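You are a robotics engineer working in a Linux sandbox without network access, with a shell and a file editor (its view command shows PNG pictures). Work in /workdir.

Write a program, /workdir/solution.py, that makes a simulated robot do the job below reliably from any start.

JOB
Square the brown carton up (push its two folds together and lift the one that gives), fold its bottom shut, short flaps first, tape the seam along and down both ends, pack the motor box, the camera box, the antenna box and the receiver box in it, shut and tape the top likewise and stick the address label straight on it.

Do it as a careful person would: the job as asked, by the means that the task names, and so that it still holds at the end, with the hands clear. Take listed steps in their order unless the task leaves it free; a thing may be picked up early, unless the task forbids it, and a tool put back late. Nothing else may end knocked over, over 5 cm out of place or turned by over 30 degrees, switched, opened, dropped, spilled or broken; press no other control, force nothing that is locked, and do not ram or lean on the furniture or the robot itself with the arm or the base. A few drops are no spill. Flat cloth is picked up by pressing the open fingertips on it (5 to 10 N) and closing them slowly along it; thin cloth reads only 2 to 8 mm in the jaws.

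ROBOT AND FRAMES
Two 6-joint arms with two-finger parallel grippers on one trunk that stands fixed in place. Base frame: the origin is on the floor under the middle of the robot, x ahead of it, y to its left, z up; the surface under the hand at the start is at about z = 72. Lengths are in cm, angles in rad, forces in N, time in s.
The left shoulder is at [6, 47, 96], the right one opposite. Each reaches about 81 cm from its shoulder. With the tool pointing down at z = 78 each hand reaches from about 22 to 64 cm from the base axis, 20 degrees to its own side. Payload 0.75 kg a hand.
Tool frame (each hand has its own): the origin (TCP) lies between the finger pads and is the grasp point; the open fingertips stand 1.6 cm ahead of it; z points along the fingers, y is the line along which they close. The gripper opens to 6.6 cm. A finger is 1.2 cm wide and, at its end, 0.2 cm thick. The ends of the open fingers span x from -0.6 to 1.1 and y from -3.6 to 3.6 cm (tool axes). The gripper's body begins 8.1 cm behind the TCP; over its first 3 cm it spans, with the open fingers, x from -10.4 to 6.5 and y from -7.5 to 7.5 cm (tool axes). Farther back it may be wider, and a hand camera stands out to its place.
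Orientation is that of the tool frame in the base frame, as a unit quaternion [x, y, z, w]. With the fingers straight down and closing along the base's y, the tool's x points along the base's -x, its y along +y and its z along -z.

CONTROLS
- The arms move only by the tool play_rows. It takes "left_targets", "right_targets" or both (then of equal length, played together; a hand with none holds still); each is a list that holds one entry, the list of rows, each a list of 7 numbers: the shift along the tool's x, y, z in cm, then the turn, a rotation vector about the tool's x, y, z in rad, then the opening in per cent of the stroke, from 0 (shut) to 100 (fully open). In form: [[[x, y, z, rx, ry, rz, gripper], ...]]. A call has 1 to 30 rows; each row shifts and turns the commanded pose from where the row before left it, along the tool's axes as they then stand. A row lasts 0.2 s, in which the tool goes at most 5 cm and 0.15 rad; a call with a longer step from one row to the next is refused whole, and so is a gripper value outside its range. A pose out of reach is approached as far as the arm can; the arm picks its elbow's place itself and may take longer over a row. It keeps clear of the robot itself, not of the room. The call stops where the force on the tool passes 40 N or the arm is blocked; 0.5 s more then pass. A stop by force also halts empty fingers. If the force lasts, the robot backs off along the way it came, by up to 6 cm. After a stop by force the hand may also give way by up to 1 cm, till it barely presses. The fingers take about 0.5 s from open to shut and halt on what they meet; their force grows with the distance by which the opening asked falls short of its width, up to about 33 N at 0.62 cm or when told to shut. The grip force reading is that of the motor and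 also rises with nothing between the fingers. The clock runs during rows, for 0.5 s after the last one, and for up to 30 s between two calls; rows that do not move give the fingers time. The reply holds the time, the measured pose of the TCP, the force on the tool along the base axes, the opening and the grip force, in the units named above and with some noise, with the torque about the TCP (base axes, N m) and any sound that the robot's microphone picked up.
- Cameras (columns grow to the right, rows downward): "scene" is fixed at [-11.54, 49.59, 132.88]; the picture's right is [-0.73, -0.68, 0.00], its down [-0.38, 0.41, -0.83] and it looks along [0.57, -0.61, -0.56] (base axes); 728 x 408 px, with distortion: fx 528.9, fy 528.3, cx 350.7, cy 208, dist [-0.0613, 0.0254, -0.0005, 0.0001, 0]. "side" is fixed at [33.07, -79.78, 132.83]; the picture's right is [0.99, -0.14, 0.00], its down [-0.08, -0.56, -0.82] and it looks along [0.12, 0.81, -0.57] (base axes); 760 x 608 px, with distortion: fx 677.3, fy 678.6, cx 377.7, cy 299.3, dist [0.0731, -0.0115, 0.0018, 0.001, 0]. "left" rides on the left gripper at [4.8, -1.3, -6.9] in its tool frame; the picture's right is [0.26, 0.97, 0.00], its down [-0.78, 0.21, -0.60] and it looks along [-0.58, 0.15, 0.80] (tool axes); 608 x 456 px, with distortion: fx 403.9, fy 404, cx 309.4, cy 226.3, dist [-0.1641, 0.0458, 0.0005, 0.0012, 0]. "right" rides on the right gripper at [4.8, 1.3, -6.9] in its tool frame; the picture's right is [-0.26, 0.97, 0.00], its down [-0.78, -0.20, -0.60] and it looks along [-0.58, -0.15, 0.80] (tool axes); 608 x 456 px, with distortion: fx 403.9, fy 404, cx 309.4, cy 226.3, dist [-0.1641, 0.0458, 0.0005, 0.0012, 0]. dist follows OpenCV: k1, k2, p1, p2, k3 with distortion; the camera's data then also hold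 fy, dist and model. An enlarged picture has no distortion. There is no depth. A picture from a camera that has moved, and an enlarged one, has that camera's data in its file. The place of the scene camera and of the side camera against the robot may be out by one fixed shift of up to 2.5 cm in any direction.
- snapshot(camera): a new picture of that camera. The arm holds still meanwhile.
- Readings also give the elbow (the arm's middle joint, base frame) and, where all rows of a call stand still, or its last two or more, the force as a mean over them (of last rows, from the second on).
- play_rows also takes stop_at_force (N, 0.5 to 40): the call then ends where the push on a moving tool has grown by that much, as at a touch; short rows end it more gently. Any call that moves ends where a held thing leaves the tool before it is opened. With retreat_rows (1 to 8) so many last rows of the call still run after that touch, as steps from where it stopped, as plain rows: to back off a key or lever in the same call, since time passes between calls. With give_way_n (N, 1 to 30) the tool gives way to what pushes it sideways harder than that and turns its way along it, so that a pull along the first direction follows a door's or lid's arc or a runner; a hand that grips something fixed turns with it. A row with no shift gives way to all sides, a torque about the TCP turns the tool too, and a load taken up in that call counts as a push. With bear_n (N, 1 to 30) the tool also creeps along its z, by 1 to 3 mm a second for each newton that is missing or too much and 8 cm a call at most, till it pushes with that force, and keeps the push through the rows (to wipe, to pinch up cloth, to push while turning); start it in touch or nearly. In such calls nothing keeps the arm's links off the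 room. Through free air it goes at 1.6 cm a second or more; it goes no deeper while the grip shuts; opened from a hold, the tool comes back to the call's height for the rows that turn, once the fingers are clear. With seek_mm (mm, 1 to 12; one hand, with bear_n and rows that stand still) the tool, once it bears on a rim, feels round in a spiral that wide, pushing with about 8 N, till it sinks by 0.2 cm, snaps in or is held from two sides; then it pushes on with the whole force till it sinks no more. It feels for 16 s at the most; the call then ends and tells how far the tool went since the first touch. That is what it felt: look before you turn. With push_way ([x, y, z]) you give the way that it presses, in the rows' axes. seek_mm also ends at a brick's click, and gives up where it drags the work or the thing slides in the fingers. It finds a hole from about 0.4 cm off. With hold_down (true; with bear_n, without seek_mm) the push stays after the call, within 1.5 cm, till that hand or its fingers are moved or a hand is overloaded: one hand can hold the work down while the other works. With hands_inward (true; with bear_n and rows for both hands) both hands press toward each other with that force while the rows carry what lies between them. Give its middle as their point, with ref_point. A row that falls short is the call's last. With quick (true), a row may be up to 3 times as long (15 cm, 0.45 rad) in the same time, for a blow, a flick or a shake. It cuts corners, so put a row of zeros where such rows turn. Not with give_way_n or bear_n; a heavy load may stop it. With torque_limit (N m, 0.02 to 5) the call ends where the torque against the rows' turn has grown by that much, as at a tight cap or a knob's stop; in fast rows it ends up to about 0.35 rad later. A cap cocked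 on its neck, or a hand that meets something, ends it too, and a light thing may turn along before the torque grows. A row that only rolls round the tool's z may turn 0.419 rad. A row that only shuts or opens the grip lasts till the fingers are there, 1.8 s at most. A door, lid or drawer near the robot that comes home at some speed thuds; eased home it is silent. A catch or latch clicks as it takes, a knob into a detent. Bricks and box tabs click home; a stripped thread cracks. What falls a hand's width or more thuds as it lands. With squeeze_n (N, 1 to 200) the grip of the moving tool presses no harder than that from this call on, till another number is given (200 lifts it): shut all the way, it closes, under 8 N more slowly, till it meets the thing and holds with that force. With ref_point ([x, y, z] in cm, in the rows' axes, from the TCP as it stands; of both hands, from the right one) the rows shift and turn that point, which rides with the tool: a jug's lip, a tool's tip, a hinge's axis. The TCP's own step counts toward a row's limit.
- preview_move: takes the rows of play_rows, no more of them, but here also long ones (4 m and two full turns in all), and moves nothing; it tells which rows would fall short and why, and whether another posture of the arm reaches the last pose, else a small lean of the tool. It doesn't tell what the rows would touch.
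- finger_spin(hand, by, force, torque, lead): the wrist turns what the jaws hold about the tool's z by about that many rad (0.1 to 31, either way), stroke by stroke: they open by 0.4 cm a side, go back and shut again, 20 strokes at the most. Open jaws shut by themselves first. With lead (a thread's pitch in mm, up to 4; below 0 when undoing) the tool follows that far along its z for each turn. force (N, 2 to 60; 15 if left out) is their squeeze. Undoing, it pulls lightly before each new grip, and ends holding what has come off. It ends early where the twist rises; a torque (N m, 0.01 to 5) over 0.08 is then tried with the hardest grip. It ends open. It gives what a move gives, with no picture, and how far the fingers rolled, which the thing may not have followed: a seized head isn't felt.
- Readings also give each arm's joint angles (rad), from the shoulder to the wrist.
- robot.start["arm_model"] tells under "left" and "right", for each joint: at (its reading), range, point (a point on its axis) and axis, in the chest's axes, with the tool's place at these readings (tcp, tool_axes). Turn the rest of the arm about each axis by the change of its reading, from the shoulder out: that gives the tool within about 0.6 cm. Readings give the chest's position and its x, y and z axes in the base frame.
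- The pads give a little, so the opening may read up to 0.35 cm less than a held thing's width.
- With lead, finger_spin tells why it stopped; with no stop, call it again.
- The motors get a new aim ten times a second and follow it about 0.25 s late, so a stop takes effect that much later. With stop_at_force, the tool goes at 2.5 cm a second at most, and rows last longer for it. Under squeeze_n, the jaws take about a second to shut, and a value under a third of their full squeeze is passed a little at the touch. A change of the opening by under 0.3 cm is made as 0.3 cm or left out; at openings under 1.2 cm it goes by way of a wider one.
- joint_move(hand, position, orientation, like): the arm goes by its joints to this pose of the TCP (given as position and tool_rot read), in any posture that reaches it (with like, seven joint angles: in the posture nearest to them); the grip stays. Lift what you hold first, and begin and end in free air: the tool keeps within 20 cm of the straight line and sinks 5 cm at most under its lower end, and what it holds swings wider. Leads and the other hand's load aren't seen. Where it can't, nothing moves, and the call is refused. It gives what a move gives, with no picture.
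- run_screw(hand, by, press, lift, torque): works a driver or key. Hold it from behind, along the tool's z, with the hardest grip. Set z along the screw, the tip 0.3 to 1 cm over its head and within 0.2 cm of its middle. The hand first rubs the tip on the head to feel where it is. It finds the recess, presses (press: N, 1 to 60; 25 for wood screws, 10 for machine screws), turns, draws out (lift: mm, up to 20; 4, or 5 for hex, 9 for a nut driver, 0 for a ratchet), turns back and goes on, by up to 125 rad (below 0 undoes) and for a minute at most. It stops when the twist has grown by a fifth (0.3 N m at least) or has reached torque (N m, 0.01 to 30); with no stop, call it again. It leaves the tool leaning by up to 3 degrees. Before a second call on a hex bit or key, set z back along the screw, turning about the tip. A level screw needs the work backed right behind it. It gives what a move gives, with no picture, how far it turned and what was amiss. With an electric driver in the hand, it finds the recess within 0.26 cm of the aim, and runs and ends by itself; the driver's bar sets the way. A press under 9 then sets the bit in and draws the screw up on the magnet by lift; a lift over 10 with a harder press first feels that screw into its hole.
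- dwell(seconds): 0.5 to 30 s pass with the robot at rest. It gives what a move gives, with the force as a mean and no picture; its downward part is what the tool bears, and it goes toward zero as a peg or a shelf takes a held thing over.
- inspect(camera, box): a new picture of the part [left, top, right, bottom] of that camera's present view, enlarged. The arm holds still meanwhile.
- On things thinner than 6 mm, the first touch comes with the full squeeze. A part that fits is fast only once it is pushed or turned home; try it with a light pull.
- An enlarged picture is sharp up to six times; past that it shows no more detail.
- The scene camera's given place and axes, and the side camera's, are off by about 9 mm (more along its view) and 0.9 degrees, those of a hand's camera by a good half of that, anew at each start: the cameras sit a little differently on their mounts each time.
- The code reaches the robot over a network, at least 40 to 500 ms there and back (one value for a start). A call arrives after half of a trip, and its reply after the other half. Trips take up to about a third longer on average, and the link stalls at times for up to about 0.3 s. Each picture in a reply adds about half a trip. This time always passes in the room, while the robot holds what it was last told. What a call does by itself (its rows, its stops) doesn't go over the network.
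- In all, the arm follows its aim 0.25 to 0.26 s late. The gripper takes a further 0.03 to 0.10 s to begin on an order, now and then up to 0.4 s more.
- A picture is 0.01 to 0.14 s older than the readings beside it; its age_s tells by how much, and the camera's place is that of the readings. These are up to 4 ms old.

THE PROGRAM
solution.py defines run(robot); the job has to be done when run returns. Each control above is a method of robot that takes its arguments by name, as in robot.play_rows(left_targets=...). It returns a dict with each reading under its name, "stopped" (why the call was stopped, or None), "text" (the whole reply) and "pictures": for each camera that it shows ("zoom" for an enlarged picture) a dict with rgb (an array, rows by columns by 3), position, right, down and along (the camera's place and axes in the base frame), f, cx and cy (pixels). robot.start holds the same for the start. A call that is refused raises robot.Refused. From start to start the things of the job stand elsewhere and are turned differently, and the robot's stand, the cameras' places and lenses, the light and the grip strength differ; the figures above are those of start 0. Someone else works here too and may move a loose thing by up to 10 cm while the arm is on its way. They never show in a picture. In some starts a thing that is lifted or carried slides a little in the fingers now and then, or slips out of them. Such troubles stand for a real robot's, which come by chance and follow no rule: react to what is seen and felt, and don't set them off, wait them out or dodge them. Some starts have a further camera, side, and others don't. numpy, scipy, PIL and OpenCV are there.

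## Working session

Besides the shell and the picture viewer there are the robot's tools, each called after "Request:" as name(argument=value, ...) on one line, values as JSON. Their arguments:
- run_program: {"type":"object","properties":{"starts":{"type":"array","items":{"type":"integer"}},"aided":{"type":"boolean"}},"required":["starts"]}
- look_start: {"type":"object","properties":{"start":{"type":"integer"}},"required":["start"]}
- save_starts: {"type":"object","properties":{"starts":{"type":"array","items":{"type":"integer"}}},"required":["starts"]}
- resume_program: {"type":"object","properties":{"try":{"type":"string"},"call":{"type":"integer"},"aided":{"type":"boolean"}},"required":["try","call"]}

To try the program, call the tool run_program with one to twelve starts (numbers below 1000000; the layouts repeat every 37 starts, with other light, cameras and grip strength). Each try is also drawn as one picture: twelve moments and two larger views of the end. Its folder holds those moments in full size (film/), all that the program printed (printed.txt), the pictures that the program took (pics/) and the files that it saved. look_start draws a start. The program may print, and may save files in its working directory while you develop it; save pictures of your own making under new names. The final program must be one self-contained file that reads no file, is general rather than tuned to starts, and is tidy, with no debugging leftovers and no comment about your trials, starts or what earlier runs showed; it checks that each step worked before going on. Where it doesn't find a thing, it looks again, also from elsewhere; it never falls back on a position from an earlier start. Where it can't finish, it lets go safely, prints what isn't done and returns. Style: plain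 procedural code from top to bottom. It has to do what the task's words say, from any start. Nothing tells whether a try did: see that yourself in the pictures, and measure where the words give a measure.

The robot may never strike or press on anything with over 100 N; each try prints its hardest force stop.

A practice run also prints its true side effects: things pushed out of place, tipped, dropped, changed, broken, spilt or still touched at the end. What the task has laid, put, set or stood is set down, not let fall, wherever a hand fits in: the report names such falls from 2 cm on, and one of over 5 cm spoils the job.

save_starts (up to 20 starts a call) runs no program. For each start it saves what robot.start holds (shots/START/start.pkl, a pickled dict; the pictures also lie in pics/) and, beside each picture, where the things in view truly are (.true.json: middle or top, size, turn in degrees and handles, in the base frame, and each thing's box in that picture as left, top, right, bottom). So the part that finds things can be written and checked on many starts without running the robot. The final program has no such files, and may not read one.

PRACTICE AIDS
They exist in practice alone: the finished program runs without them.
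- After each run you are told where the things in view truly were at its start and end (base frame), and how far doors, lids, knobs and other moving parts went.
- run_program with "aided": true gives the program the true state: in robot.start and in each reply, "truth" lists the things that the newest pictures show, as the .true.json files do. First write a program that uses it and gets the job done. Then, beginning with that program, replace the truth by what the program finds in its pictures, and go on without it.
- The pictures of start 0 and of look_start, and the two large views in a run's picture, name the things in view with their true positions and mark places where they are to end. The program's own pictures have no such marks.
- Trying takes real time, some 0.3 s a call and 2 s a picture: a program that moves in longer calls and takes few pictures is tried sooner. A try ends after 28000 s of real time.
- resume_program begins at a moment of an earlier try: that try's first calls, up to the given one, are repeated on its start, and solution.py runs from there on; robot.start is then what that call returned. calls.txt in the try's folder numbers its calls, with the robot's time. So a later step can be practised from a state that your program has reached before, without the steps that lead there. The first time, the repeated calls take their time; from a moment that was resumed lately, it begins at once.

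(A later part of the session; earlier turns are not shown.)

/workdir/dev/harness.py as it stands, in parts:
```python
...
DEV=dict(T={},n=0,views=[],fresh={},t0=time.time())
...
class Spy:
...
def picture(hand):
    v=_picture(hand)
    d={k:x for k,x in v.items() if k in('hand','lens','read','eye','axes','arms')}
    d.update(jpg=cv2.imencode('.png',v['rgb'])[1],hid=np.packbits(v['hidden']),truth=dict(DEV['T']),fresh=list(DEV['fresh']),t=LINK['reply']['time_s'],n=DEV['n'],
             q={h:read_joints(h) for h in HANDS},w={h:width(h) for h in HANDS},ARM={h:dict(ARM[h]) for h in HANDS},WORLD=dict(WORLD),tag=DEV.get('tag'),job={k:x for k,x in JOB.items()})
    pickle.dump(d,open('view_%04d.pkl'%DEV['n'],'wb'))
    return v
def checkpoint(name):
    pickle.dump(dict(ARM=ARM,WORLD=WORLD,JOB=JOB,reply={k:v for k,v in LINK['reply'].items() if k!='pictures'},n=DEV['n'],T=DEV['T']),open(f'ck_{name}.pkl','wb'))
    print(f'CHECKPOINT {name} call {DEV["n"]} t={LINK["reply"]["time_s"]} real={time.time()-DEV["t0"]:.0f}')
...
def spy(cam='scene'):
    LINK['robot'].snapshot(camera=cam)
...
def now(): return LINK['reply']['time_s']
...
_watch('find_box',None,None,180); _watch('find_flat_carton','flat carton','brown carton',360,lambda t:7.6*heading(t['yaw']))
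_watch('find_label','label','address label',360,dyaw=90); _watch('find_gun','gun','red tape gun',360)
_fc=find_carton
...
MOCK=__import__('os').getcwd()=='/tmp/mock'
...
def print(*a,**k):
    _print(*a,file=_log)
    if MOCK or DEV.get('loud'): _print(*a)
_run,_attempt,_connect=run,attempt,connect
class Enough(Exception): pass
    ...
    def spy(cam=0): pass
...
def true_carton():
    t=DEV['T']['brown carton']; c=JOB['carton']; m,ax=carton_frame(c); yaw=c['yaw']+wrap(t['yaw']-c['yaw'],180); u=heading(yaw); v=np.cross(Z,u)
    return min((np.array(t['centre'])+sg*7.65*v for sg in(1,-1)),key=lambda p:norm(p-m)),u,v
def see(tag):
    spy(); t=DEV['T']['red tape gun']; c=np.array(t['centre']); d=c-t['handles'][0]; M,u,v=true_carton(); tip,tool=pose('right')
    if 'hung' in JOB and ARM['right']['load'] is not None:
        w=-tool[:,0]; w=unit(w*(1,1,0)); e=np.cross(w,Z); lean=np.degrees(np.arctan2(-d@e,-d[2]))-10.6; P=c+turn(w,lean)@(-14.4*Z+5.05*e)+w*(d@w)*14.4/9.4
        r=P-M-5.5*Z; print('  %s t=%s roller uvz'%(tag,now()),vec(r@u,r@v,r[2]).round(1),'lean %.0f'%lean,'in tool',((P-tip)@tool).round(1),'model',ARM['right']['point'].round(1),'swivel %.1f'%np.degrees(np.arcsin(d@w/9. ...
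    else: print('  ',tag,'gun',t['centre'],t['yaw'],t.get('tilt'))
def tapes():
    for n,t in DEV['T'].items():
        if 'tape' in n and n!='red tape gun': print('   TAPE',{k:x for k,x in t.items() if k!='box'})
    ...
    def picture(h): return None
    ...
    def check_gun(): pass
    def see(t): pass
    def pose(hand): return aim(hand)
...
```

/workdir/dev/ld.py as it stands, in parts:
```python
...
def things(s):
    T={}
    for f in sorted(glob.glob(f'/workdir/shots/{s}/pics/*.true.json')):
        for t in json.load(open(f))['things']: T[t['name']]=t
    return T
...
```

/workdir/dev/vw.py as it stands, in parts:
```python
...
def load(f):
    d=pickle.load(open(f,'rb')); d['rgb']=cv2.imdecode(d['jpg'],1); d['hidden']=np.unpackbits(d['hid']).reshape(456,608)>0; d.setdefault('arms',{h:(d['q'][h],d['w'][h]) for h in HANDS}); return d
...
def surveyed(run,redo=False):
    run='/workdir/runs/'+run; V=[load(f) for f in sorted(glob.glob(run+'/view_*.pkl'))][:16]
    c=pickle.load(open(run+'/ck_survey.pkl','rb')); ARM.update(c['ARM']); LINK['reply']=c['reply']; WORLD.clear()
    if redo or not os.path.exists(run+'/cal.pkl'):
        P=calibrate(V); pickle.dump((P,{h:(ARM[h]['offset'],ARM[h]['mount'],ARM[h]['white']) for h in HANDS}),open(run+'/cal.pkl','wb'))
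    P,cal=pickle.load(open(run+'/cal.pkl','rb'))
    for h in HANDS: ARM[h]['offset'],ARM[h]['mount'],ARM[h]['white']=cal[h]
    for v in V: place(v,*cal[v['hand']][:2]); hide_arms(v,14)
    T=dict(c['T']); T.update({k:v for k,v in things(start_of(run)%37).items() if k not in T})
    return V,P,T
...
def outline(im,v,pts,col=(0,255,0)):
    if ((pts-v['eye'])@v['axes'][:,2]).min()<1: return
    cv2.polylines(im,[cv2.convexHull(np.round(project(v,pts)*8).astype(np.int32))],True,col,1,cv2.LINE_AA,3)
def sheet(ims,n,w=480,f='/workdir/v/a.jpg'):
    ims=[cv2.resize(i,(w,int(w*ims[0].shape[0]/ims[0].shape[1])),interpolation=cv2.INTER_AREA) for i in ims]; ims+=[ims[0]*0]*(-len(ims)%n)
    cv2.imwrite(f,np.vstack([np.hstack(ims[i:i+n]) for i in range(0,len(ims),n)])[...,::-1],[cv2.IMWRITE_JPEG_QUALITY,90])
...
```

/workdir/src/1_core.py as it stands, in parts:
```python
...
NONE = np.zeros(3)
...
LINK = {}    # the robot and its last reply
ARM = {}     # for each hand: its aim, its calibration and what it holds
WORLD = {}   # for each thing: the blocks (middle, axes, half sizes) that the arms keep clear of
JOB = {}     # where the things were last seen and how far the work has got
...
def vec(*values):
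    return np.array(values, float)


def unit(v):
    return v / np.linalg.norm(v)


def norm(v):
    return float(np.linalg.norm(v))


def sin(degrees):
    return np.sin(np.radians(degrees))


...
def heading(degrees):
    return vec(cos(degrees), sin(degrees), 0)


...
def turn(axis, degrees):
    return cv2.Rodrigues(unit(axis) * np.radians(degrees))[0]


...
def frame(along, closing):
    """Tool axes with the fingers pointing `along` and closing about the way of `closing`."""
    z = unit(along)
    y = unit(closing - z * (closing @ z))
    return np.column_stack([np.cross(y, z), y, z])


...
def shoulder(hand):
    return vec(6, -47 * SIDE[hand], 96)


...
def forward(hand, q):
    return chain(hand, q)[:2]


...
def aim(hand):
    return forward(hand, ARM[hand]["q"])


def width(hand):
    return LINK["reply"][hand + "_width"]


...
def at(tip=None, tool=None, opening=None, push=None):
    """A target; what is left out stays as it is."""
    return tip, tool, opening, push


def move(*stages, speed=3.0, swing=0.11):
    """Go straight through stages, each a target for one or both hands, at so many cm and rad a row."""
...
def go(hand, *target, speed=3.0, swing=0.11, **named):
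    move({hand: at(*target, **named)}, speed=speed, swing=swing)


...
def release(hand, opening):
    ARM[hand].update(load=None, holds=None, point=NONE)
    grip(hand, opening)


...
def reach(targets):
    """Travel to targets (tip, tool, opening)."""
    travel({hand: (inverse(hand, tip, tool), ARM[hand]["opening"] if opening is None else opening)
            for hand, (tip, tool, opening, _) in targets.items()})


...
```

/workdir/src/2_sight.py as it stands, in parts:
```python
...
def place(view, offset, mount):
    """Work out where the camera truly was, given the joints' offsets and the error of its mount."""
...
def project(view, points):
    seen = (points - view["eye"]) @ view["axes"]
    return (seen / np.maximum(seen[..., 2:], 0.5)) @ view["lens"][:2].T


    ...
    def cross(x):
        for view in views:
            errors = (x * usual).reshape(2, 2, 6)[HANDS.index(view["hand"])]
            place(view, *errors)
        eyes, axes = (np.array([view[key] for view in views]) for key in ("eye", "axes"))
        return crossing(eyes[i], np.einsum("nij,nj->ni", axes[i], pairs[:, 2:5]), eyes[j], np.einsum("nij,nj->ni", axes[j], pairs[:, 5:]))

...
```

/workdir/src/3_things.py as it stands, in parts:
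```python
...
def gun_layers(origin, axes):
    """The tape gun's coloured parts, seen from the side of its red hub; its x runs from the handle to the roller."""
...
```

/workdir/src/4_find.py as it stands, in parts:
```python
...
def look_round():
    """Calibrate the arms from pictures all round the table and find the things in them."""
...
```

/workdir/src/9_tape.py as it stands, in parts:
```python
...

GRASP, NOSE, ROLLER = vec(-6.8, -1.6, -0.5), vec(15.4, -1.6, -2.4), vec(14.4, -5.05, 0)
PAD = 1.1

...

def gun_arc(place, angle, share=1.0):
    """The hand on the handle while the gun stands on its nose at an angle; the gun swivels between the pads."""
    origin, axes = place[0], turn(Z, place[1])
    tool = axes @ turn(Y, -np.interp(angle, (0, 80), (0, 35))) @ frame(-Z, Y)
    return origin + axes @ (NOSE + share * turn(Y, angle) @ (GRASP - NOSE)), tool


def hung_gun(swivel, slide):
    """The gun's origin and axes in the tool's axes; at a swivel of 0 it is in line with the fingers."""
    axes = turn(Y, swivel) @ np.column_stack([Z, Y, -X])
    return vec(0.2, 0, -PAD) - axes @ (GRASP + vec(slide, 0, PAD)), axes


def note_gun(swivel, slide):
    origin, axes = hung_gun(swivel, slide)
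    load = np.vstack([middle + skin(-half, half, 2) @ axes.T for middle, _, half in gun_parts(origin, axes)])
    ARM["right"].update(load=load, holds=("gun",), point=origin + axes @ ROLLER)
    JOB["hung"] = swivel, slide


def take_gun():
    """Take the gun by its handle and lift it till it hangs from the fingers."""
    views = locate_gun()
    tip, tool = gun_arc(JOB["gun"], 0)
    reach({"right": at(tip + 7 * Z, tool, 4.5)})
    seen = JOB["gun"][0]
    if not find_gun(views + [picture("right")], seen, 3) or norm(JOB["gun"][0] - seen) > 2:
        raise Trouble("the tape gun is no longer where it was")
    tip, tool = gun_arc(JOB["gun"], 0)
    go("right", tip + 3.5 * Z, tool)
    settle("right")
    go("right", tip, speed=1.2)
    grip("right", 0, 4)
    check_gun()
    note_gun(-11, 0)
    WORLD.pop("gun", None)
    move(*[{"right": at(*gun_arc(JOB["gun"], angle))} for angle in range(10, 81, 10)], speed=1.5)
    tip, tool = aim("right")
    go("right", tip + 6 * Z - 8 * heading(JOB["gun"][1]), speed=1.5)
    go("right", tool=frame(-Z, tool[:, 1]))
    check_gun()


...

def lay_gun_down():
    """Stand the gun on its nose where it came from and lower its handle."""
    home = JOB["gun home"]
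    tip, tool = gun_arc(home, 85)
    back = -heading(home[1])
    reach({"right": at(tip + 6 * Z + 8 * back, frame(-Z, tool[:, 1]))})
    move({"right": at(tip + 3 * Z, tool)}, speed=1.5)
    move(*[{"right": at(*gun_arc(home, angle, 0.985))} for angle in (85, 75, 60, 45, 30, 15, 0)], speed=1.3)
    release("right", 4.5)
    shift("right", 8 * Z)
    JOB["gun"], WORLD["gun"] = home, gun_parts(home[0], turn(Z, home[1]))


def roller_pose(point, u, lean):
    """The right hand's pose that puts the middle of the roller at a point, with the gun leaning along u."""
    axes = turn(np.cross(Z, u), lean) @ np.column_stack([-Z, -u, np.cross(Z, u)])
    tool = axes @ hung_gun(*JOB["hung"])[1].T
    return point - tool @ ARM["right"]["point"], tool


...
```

```bash
cd /workdir/dev && cat > gv.py <<'E'
#!/usr/bin/env python3
"gv.py RUN.. : views of the hanging gun"
from vw import *
ims=[]
for r in sys.argv[1:]:
  for run in glob.glob('/workdir/runs/'+r+'*'):
    k=0
    for f in sorted(glob.glob(run+'/view_*.pkl')):
        d=pickle.load(open(f,'rb'))
        if d['ARM']['right'].get('holds')==('gun',) and d['hand']=='right' and k<int(os.environ.get('N',3)):
            k+=1; v=load(f); ARM.update(v['ARM']); im=v['rgb'].copy(); tip,tool=forward('right',v['q']['right']+ARM['right']['offset'])
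            t=v['truth']['red tape gun']
            o,ax=hung_gun(-11,0)
            for c,sh in gun_layers(tip+tool@o,tool@ax):
                for p in sh: outline(im,v,p)
            cv2.putText(im,'%s %d w%.2f'%(run[-9:],v['n'],v['w']['right']),(4,22),0,0.8,(255,255,0),2); ims.append(im)
            print(run[-9:],v['n'],'centre',((np.array(t['centre'])-tip)@tool).round(1),'handle',((np.array(t['handles'][0])-tip)@tool).round(1),'red tape gun' in v['fresh'])
sheet(ims,4,400)
E
python3 gv.py 105_start0 105_start1 105_start2 105_start5
```

```text
05_start0 333 centre [-0.7  1.2  6.6] handle [ 1.4 -0.5 -2.7] True
05_start0 413 centre [-0.8  1.1  6.3] handle [ 1.9 -0.6 -2.7] True
05_start0 445 centre [-0.8  1.1  6.3] handle [ 1.6 -0.6 -2.7] True
05_start1 196 centre [-1.8  2.2  6.8] handle [ 1.1  0.5 -2.1] True
05_start1 228 centre [-1.9  2.2  6.6] handle [ 1.7  0.6 -2. ] True
05_start1 260 centre [-1.8  2.2  6.7] handle [ 1.5  0.6 -2. ] True
05_start2 197 centre [-2.1  2.   6.3] handle [ 1.1  0.3 -2.4] True
05_start2 285 centre [-1.8  2.1  6.2] handle [ 1.6  0.4 -2.4] True
05_start2 475 centre [-1.9  2.   6.6] handle [ 1.1  0.3 -2.3] True
05_start5 204 centre [1.1 1.8 7.2] handle [ 0.5  0.2 -2.1] True
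05_start5 233 centre [1.  1.8 7.2] handle [ 0.5  0.1 -2.1] True
05_start5 264 centre [1.1 1.8 6.9] handle [ 1.   0.1 -2.4] True
```

View /workdir/v/a.jpg

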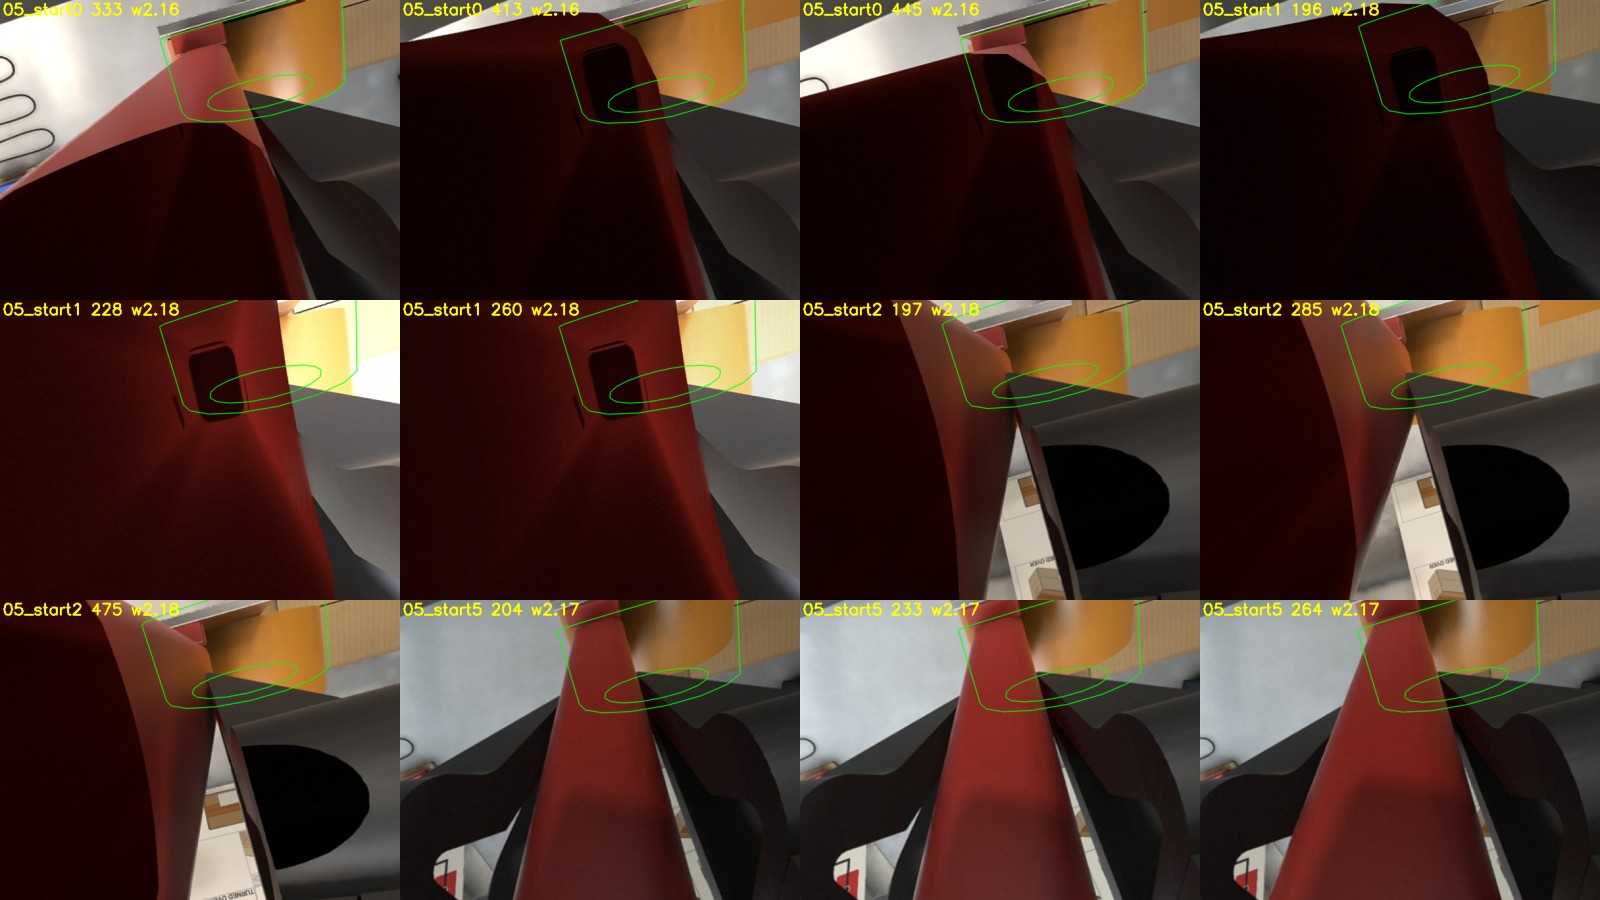

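```bash
cd /workdir && for s in 0 1 2; do echo == $s; dev/lg 105_start$s | grep "hung\|roller\|heard" | sed -E 's/in tool \[[^]]*\] model \[[^]]*\]//; s/ w [0-9.]+ M.*//; s/t=[0-9.]+ //' | grep -v "^c3\|^off" | cut -c1-110; done
```

```text
== 0
hung [-12.43 -0.08] 0.8644488532806804
653.8 heard: rip
down roller uvz [-2.6 0.8 0.6] lean 25  swivel 3.7 F [12. 6. 16.]
659.2 heard: rip, rip, rip
edge roller uvz [8.4 1.1 0.7] lean 34  swivel 5.1 F [10. 5. 8.]
661.0 heard: rip
666.7 heard: rip
669.1 heard: rip
tab roller uvz [12.3 1.2 -7.7] lean 61  swivel 11.3 F [ 2. -8. 2.]
675.1 heard: snap
hung [-9.94 1.83] 0.489931393193413
hung [-10.5 0.5] 0.5399348497772624
862.9 heard: rip
down roller uvz [-2.6 1.7 0.7] lean 25  swivel 7.5 F [12. 7. 15.]
868.5 heard: rip, rip, rip
edge roller uvz [8.6 1.5 0.6] lean 33  swivel 8.3 F [10. 3. 8.]
870.5 heard: rip
878.7 heard: rip
tab roller uvz [11.9 1.5 -7.3] lean 61  swivel 12.6 F [-0. -9. 1.]
884.7 heard: snap
hung [-8.75 0.09] 0.6776698481300057
1230.4 heard: rip
down roller uvz [-2.8 1.8 0.6] lean 25  swivel 6.0 F [ 9. 7. 12.]
1235.8 heard: rip, rip, rip
edge roller uvz [8.7 1.8 0.6] lean 32  swivel 6.8 F [10. 4. 5.]
1237.5 heard: rip
1243.6 heard: rip
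tab roller uvz [12. 1.9 -7.4] lean 61  swivel 10.2 F [-7. -7. 1.]
1249.0 heard: snap
hung [-9.68 -0.25] 0.8085232916561554
1378.7 heard: rip
down roller uvz [-3. 1.3 0.6] lean 25  swivel 5.1 F [5. 3. 8.]
1384.0 heard: rip, rip, rip
edge roller uvz [8.6 1.2 0.7] lean 33  swivel 5.8 F [10. 3. 4.]
1385.8 heard: rip
1391.5 heard: rip
1393.9 heard: rip, snap, rip
tab roller uvz [12.4 1.5 -7.6] lean 60  swivel 9.7 F [ -2. -10. 1.]
1397.1 heard: snap
== 1
hung [33.62 4.06] 0.3401772589238523
hung [10.36 -4.29] 0.3162931654188368
hung [-11.7 -0.96] 0.5488535422775798
down roller uvz [-2.9 3.3 0.6] lean 25  swivel 11.9 F [10. 5. 14.]
edge roller uvz [8.3 3.7 0.6] lean 32  swivel 13.7 F [10. 5. 8.]
tab roller uvz [12.1 3.7 -7.7] lean 60  swivel 18.0 F [ 0. -10. 2.]
hung [67.91 4.36] 0.5431730888087072
down roller uvz [-1.8 13.8 2.3] lean 45  swivel 15.6 F [-0. 1. 2.]
edge roller uvz [ 9.1 13.7 1. ] lean 50  swivel 9.4 F [ 8. 9. -2.]
== 2
hung [-20.59 0.21] 0.7694572242936601
412.3 heard: rip
down roller uvz [-2.3 0.6 0.6] lean 25  swivel 5.6 F [13. 7. 17.]
413.7 heard: rip
418.2 heard: rip, rip, rip
edge roller uvz [8.8 1.3 0.7] lean 33  swivel 7.9 F [11. 5. 9.]
426.6 heard: rip
429.1 heard: rip
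tab roller uvz [12.2 1. -7.1] lean 61  swivel 15.9 F [ 2. -7. 1.]
432.5 heard: snap
hung [-16.3 0.03] 0.793609946727509
590.9 heard: rip
down roller uvz [-2.7 2. 0.6] lean 24  swivel 10.0 F [ 8. 5. 14.]
596.6 heard: rip, rip, rip
edge roller uvz [8.6 2.1 0.7] lean 33  swivel 10.0 F [14. 4. 8.]
598.7 heard: rip
607.6 heard: rip
tab roller uvz [11.7 1.6 -7.4] lean 61  swivel 16.7 F [ 1. -6. 1.]
610.8 heard: snap
hung [-62.87 5.87] 0.6968053237406571
hung [-30.39 3.65] 0.6319614641853932
down roller uvz [-2.4 -2.1 0.7] lean 26  swivel -1.7 F [10. 6. 10.]
edge roller uvz [ 8.9 -1.8 0.8] lean 33  swivel 0.5 F [13. 4. 5.]
tab roller uvz [11.9 -2.6 -7.1] lean 62  swivel 13.5 F [-11. -5. 2.]
hung [-20.74 2.7 ] 0.7428852932849398
1133.3 heard: rip
down roller uvz [-2.6 -0.4 0.7] lean 25  swivel 1.9 F [11. 6. 10.]
1139.1 heard: rip, rip, rip
edge roller uvz [ 9.5 -0.4 0.8] lean 32  swivel 3.6 F [13. 4. 6.]
1150.1 heard: snap, rip
tab roller uvz [12. -0.8 -7.2] lean 61  swivel 11.9 F [-11. -5. 0.]
1153.6 heard: snap, rip, snap
hung [-40.97 4.61] 0.7171238104823063
```

```bash
cd /workdir/dev && python3 - <<'E'
from ld import *
for s in range(0,37,3):
    T=things(s); t=T.get('red tape gun')
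    if t: print(s,t['centre'],t['size'],t['yaw'],(np.array(t['handles'])-t['centre'])@turn(Z,t['yaw']),t['foot_top_z'])
E
W=260 ./lg 105_start1 | grep "roller\|hung\|gun err"
```

```text
31.2 gun err [-0.3 -0.4] yaw 0.3 q=0.73 (old)
373.2 gun err [-0.3 -0.3] yaw 0.1 q=0.82 (old)
375.8 gun err [-0.4 -0.4] yaw -0.2 q=0.78 
hung [33.62 4.06] 0.3401772589238523
431.5 gun err [-0.3 -0.4] yaw -0.3 q=0.85 (old)
434.4 gun err [-0.4 -0.4] yaw -0.4 q=0.80 
hung [10.36 -4.29] 0.3162931654188368
491.1 gun err [-0.3 -0.4] yaw 0.2 q=0.85 (old)
494.0 gun err [-0.4 -0.5] yaw 0.1 q=0.80 
hung [-11.7 -0.96] 0.5488535422775798
down t=519.1 roller uvz [-2.9 3.3 0.6] lean 25 in tool [-7.1 -2.9 20.6] model [-3.5 -3.4 19.8] swivel 11.9 F [10. 5. 14.] w 2.18 M [39.4 -9.5 84.6] -92 
edge t=524.7 roller uvz [8.3 3.7 0.6] lean 32 in tool [-7.6 -2.3 20.6] model [-3.6 -3.4 20.2] swivel 13.7 F [10. 5. 8.] w 2.18 M [39.4 -9.5 84.6] -92 
c3 t=531.4 roller uvz [12.5 3.4 -2.2] lean 59 in tool [-7.6 -3.1 21.1] model [-3.6 -3.4 20.2] swivel 18.4 F [ 0. 0. -1.] w 2.18 M [39.4 -9.5 84.6] -92 
tab t=535.2 roller uvz [12.1 3.7 -7.7] lean 60 in tool [-7.1 -5.6 20.8] model [-3.6 -3.4 20.2] swivel 18.0 F [ 0. -10. 2.] w 2.28 M [39.4 -9.5 84.6] -92 
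off t=541.4 roller uvz [23.4 3.1 -7.4] lean 23 in tool [-6.9 -5.3 20.2] model [-3.6 -3.4 20.2] swivel 10.3 F [12. -1. -3.] w 2.28 M [39.4 -9.5 84.6] -92 
594.0 gun err [-0.4 -0.5] yaw 0.3 q=0.80 (old)
596.4 gun err [-0.5 -0.5] yaw -0.1 q=0.78 
hung [67.91 4.36] 0.5431730888087072
down t=622.4 roller uvz [-1.8 13.8 2.3] lean 45 in tool [12.8 -0.8 18.7] model [20.1 -3.4 6.3] swivel 15.6 F [-0. 1. 2.] w 2.18 M [39.2 -9.4 84.6] -91 
edge t=627.8 roller uvz [ 9.1 13.7 1. ] lean 50 in tool [12.6 -0.7 18.5] model [18.3 -3.4 5.6] swivel 9.4 F [ 8. 9. -2.] w 2.18 M [39.2 -9.4 84.6] -91 
```

```bash
cd /workdir/dev && python3 - <<'E'
import cv2,numpy as np,glob,json
ims=[]
for s in (0,1,2,5,6,7,8,9):
    for cam in ('side','scene'):
        fs=glob.glob(f'/workdir/shots/{s}/pics/*{cam}.true.json')
        if not fs: continue
        t=[t for t in json.load(open(fs[0]))['things'] if t['name']=='red tape gun']
        if not t: continue
        b=t[0]['box']; im=cv2.imread(fs[0].replace('.true.json','.png')); cx,cy=(b[0]+b[2])//2,(b[1]+b[3])//2; r=int(max(b[2]-b[0],b[3]-b[1])*0.6)
        im=cv2.getRectSubPix(im,(2*r,int(1.5*r)),(cx,cy)); im=cv2.resize(im,(400,300),interpolation=cv2.INTER_CUBIC); cv2.putText(im,f'{s} {cam}',(4,20),0,0.7,(0,255,255),2); ims.append(im); break
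ims+=[ims[0]*0]*(-len(ims)%4)
cv2.imwrite('/workdir/v/a.jpg',np.vstack([np.hstack(ims[i:i+4]) for i in range(0,len(ims),4)]))
E
```

```text
Traceback (most recent call last):
  File "<stdin>", line 11, in <module>
IndexError: list index out of range
```

View /workdir/v/a.jpg

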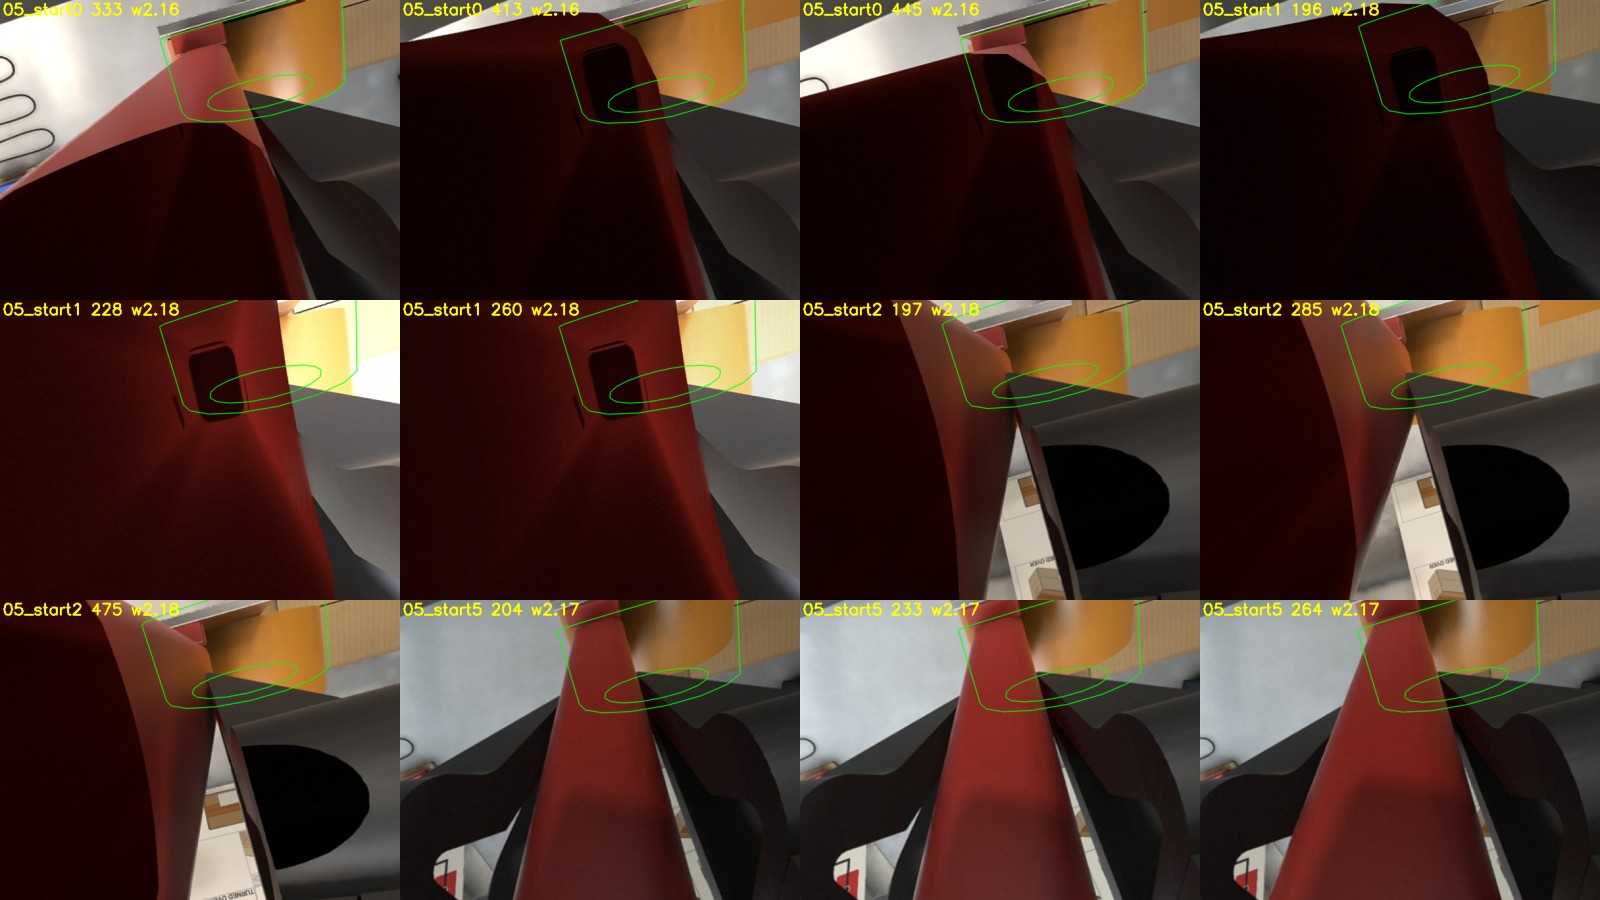

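```bash
cd /workdir/dev && python3 - <<'E'
from vw import *
ims=[]
for s in (0,1,2,3,5,6):
    run=f'/workdir/runs/105_start{s}'
    c=pickle.load(open(run+'/ck_park_box1.pkl','rb')); t=c['T'].get('red tape gun')
    if t: print(s,t['centre'],t['size'],t['yaw'],(np.array(t['handles'])-t['centre'])@turn(Z,t['yaw']),t['foot_top_z'])
    best=None
    for f in sorted(glob.glob(run+'/view_*.pkl'))[:16]:
        v=load(f); p=project(v,c['JOB']['gun'][0])
        d=norm(p-(304,170))
        if v['hand']=='right' and (best is None or d<best[0]): best=d,v,p
    _,v,p=best; im=cv2.getRectSubPix(v['rgb'],(400,300),tuple(map(float,p))); cv2.putText(im,str(s),(4,22),0,0.8,(255,255,0),2); ims.append(im)
sheet(ims,3,500)
E
```

```text
0 [49.9, -50.3, 74.9] [30.7, 12.5, 5.8] -6.0 [[-9.39 -1.59  0.  ]] [72.0, 77.8]
1 [48.9, -47.8, 74.9] [30.7, 12.5, 5.8] 5.0 [[-9.38 -1.69  0.  ]] [72.0, 77.8]
2 [43.9, -52.8, 74.9] [30.7, 12.5, 5.8] 5.0 [[-9.38 -1.69  0.  ]] [72.0, 77.8]
3 [41.8, -54.5, 74.9] [30.7, 12.5, 5.8] 19.0 [[-9.44 -1.61  0.  ]] [72.0, 77.8]
5 [48.4, -60.9, 74.9] [30.7, 12.5, 5.8] -13.0 [[-9.32 -1.84  0.  ]] [72.0, 77.8]
6 [48.0, -43.2, 74.9] [30.7, 12.5, 5.8] 6.0 [[-9.34 -1.83  0.  ]] [72.0, 77.8]
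```

View /workdir/v/a.jpg

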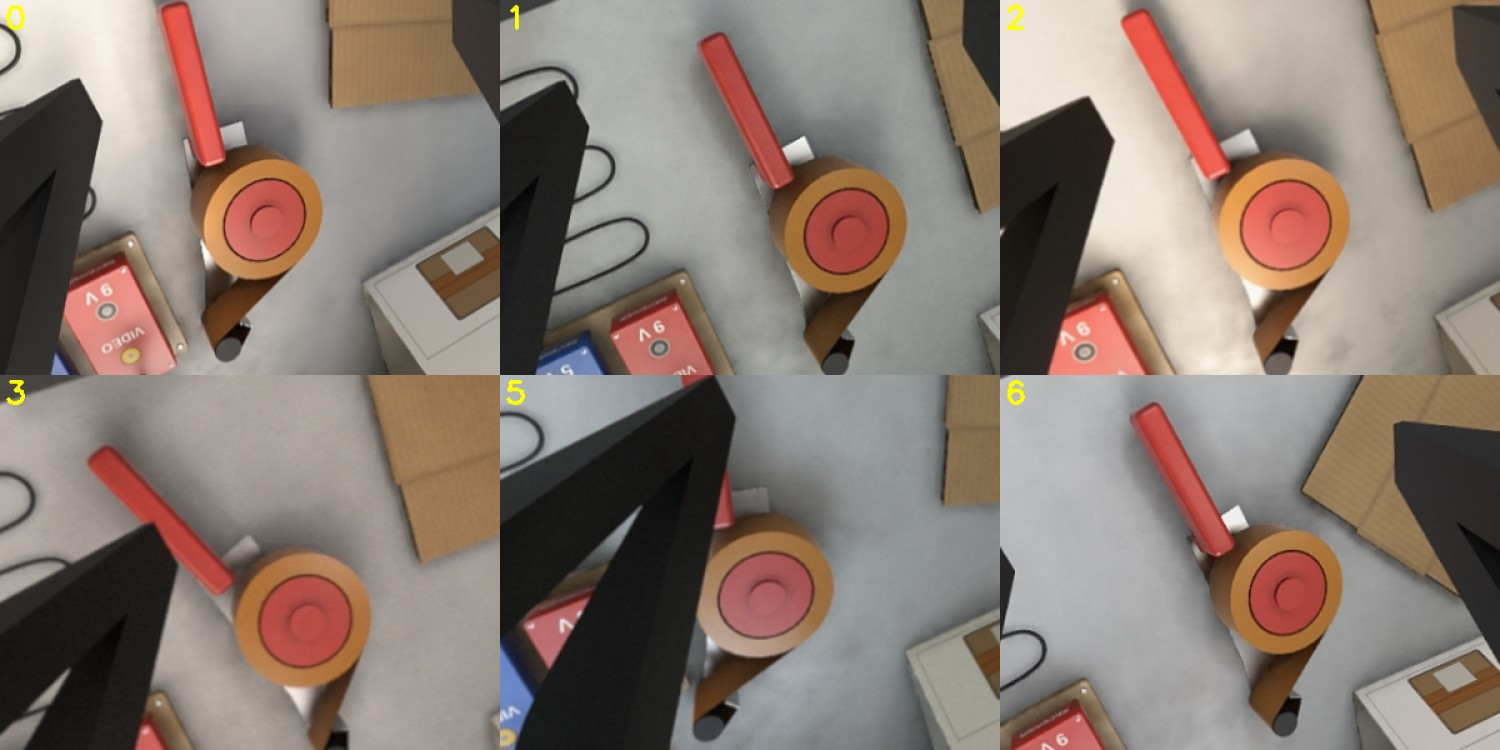

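```bash
cd /workdir && python3 - <<'E'
p='src/9_tape.py'; s=open(p).read()
s=s.replace('GRASP, NOSE, ROLLER = vec(-6.8, -1.6, -0.5)','GRASP, NOSE, ROLLER = vec(-8.2, -1.6, -0.3)').replace('PAD = 1.1','PAD, SWIVEL = 1.1, 4')
a=s.index('def gun_arc'); b=s.index('def hung_gun')
s=s[:a]+'''def gun_arc(place, angle, swivel=SWIVEL):
    """The hand on the handle while the gun stands on its nose at an angle; the gun swivels between the pads.

    While it is still low, a gun that lies far away slides to where the arm can stand it upright.
    """
    axes = turn(Z, place[1])
    nose = place[0] + axes @ NOSE
    nose = nose - axes[:, 0] * min(angle / 28, 1) * max(0, norm((nose - shoulder("right"))[:2]) - 52)
    tool = axes @ turn(Y, -swivel * angle / 90) @ frame(-Z, Y)
    return nose + axes @ turn(Y, angle) @ (GRASP - NOSE), tool


'''+s[b:]
s=s.replace('''    note_gun(-11, 0)
    WORLD.pop("gun", None)
    move(*[{"right": at(*gun_arc(JOB["gun"], angle))} for angle in range(10, 81, 10)], speed=1.5)
    tip, tool = aim("right")
    go("right", tip + 6 * Z - 8 * heading(JOB["gun"][1]), speed=1.5)
    go("right", tool=frame(-Z, tool[:, 1]))
    check_gun()
''','''    note_gun(SWIVEL, 0)
    WORLD.pop("gun", None)
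    move(*[{"right": at(*gun_arc(JOB["gun"], angle), push=-4 * Z * (angle > 50))} for angle in range(10, 91, 10)], speed=1.5)
    see('stood')
    move({"right": at(push=NONE)}, {"right": at(gun_hover(JOB["gun"]))}, speed=1.5)
    check_gun()
''')
s=s.replace('''def hung_gun(''','''def gun_hover(place):
    return gun_arc(place, 90)[0] + 5 * Z - 3 * heading(place[1])


def hung_gun(''',1)
a=s.index('def lay_gun_down'); b=s.index('    release("right", 4.5)')
s=s[:a]+'''def lay_gun_down():
    """Stand the gun on its nose where it came from and lower its handle."""
    home, (swivel, slide) = JOB["gun home"], JOB["hung"]
    tip, tool = gun_arc(home, 90, swivel)
    reach({"right": at(gun_hover(home), tool)})
    move({"right": at(tip + 2 * Z)}, speed=1.5); see('landing')
    arc = [(angle, *gun_arc(home, angle, swivel)) for angle in range(90, -1, -10)]
    move(*[{"right": at(tip - slide * sin(angle) * Z, tool, push=-3 * Z * (angle > 50))} for angle, tip, tool in arc], speed=1.3)
'''+s[b:]
open(p,'w').write(s)
p='dev/harness.py'; s=open(p).read()
a=s.index('def see(tag):'); b=s.index('def tapes')
s=s[:a]+'''def see(tag):
    spy(); t=DEV['T']['red tape gun']; c=np.array(t['centre']); d=c-t['handles'][0]; tip,tool=pose('right'); old='' if 'red tape gun' in DEV['fresh'] else 'OLD'
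    if 'hung' in JOB and ARM['right']['load'] is not None:
        gz=unit(np.cross(d,tool[:,1])); gx=turn(gz,-10.3)@unit(d); gy=np.cross(gz,gx); P=c+14.4*gx-5.05*gy; l=gx@tool; s=''
        if 'carton' in JOB: M,u,v=true_carton(); r=P-M-5.5*Z; s='uvz %s'%vec(r@u,r@v,r[2]).round(1)
        print('  %s t=%s roller'%(tag,now()),s,'swivel %.1f (%.1f) play %.1f'%(np.degrees(np.arctan2(l[0],l[2])),JOB['hung'][0],np.degrees(np.arcsin(l[1]))),'off model',((P-tip)@tool-ARM['right']['point']).round(1),'F',np.round(LINK['reply']['right_contact_force']),'w',width('right'),old)
    else: print('  ',tag,'gun',t['centre'],t['yaw'],t.get('tilt'),old)
'''+s[b:]
open(p,'w').write(s)
E
cat > dev/m7.py <<'E'
def main(robot):
    _connect(Spy(robot)); DEV['step']='gun'
    if MOCK:
        t=pickle.load(open('/workdir/dev/guns.pkl','rb'))[int(__import__('sys').argv[1])]; JOB['gun']=t
    else: look_round()
    JOB['gun home']=JOB['gun']; checkpoint('looked'); see('start') if 'red tape gun' in DEV['T'] else 0
    for z in (90,82.5):
        take_gun(); see('lifted'); u=-Y; top=vec(39,-10,z)
        reach({'right':at(*roller_pose(top+24*u+5*Z,u,10))}); see('measure'); picture('right')
        if z==90:
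            tip,tool=aim('right')
            for a in (18,-18):
                go('right',tool=tool@turn(Y,a)); go('right',tool=tool); see('tilted %d'%a); picture('right')
        lay_gun_down(); see('laid')
E
cd dev && python3 - <<'E'
import pickle,numpy as np
g={i:(np.array([x,y,74.9]),yaw) for i,(x,y,yaw) in enumerate([(57,-66,-15),(57,-43,19),(41.8,-54.5,19),(44,-43,-15),(44,-66,-20),(50,-50,0)])}
pickle.dump(g,open('guns.pkl','wb'))
E
cd ..; dev/mk dev/m7.py; for i in 0 1 2 3 4 5; do python3 dev/mock.py $i | tail -3 | cut -c1-150; done
```

```text
07:31:25

END gun t 22.7 calls 9 real 0
MOCK OK 9 calls 22.7 s

END gun t 19.4 calls 8 real 0
MOCK OK 8 calls 19.4 s

END gun t 19.2 calls 8 real 0
MOCK OK 8 calls 19.2 s

END gun t 18.8 calls 8 real 0
MOCK OK 8 calls 18.8 s

END gun t 21.8 calls 8 real 0
MOCK OK 8 calls 21.8 s

END gun t 18.8 calls 8 real 0
MOCK OK 8 calls 18.8 s
```

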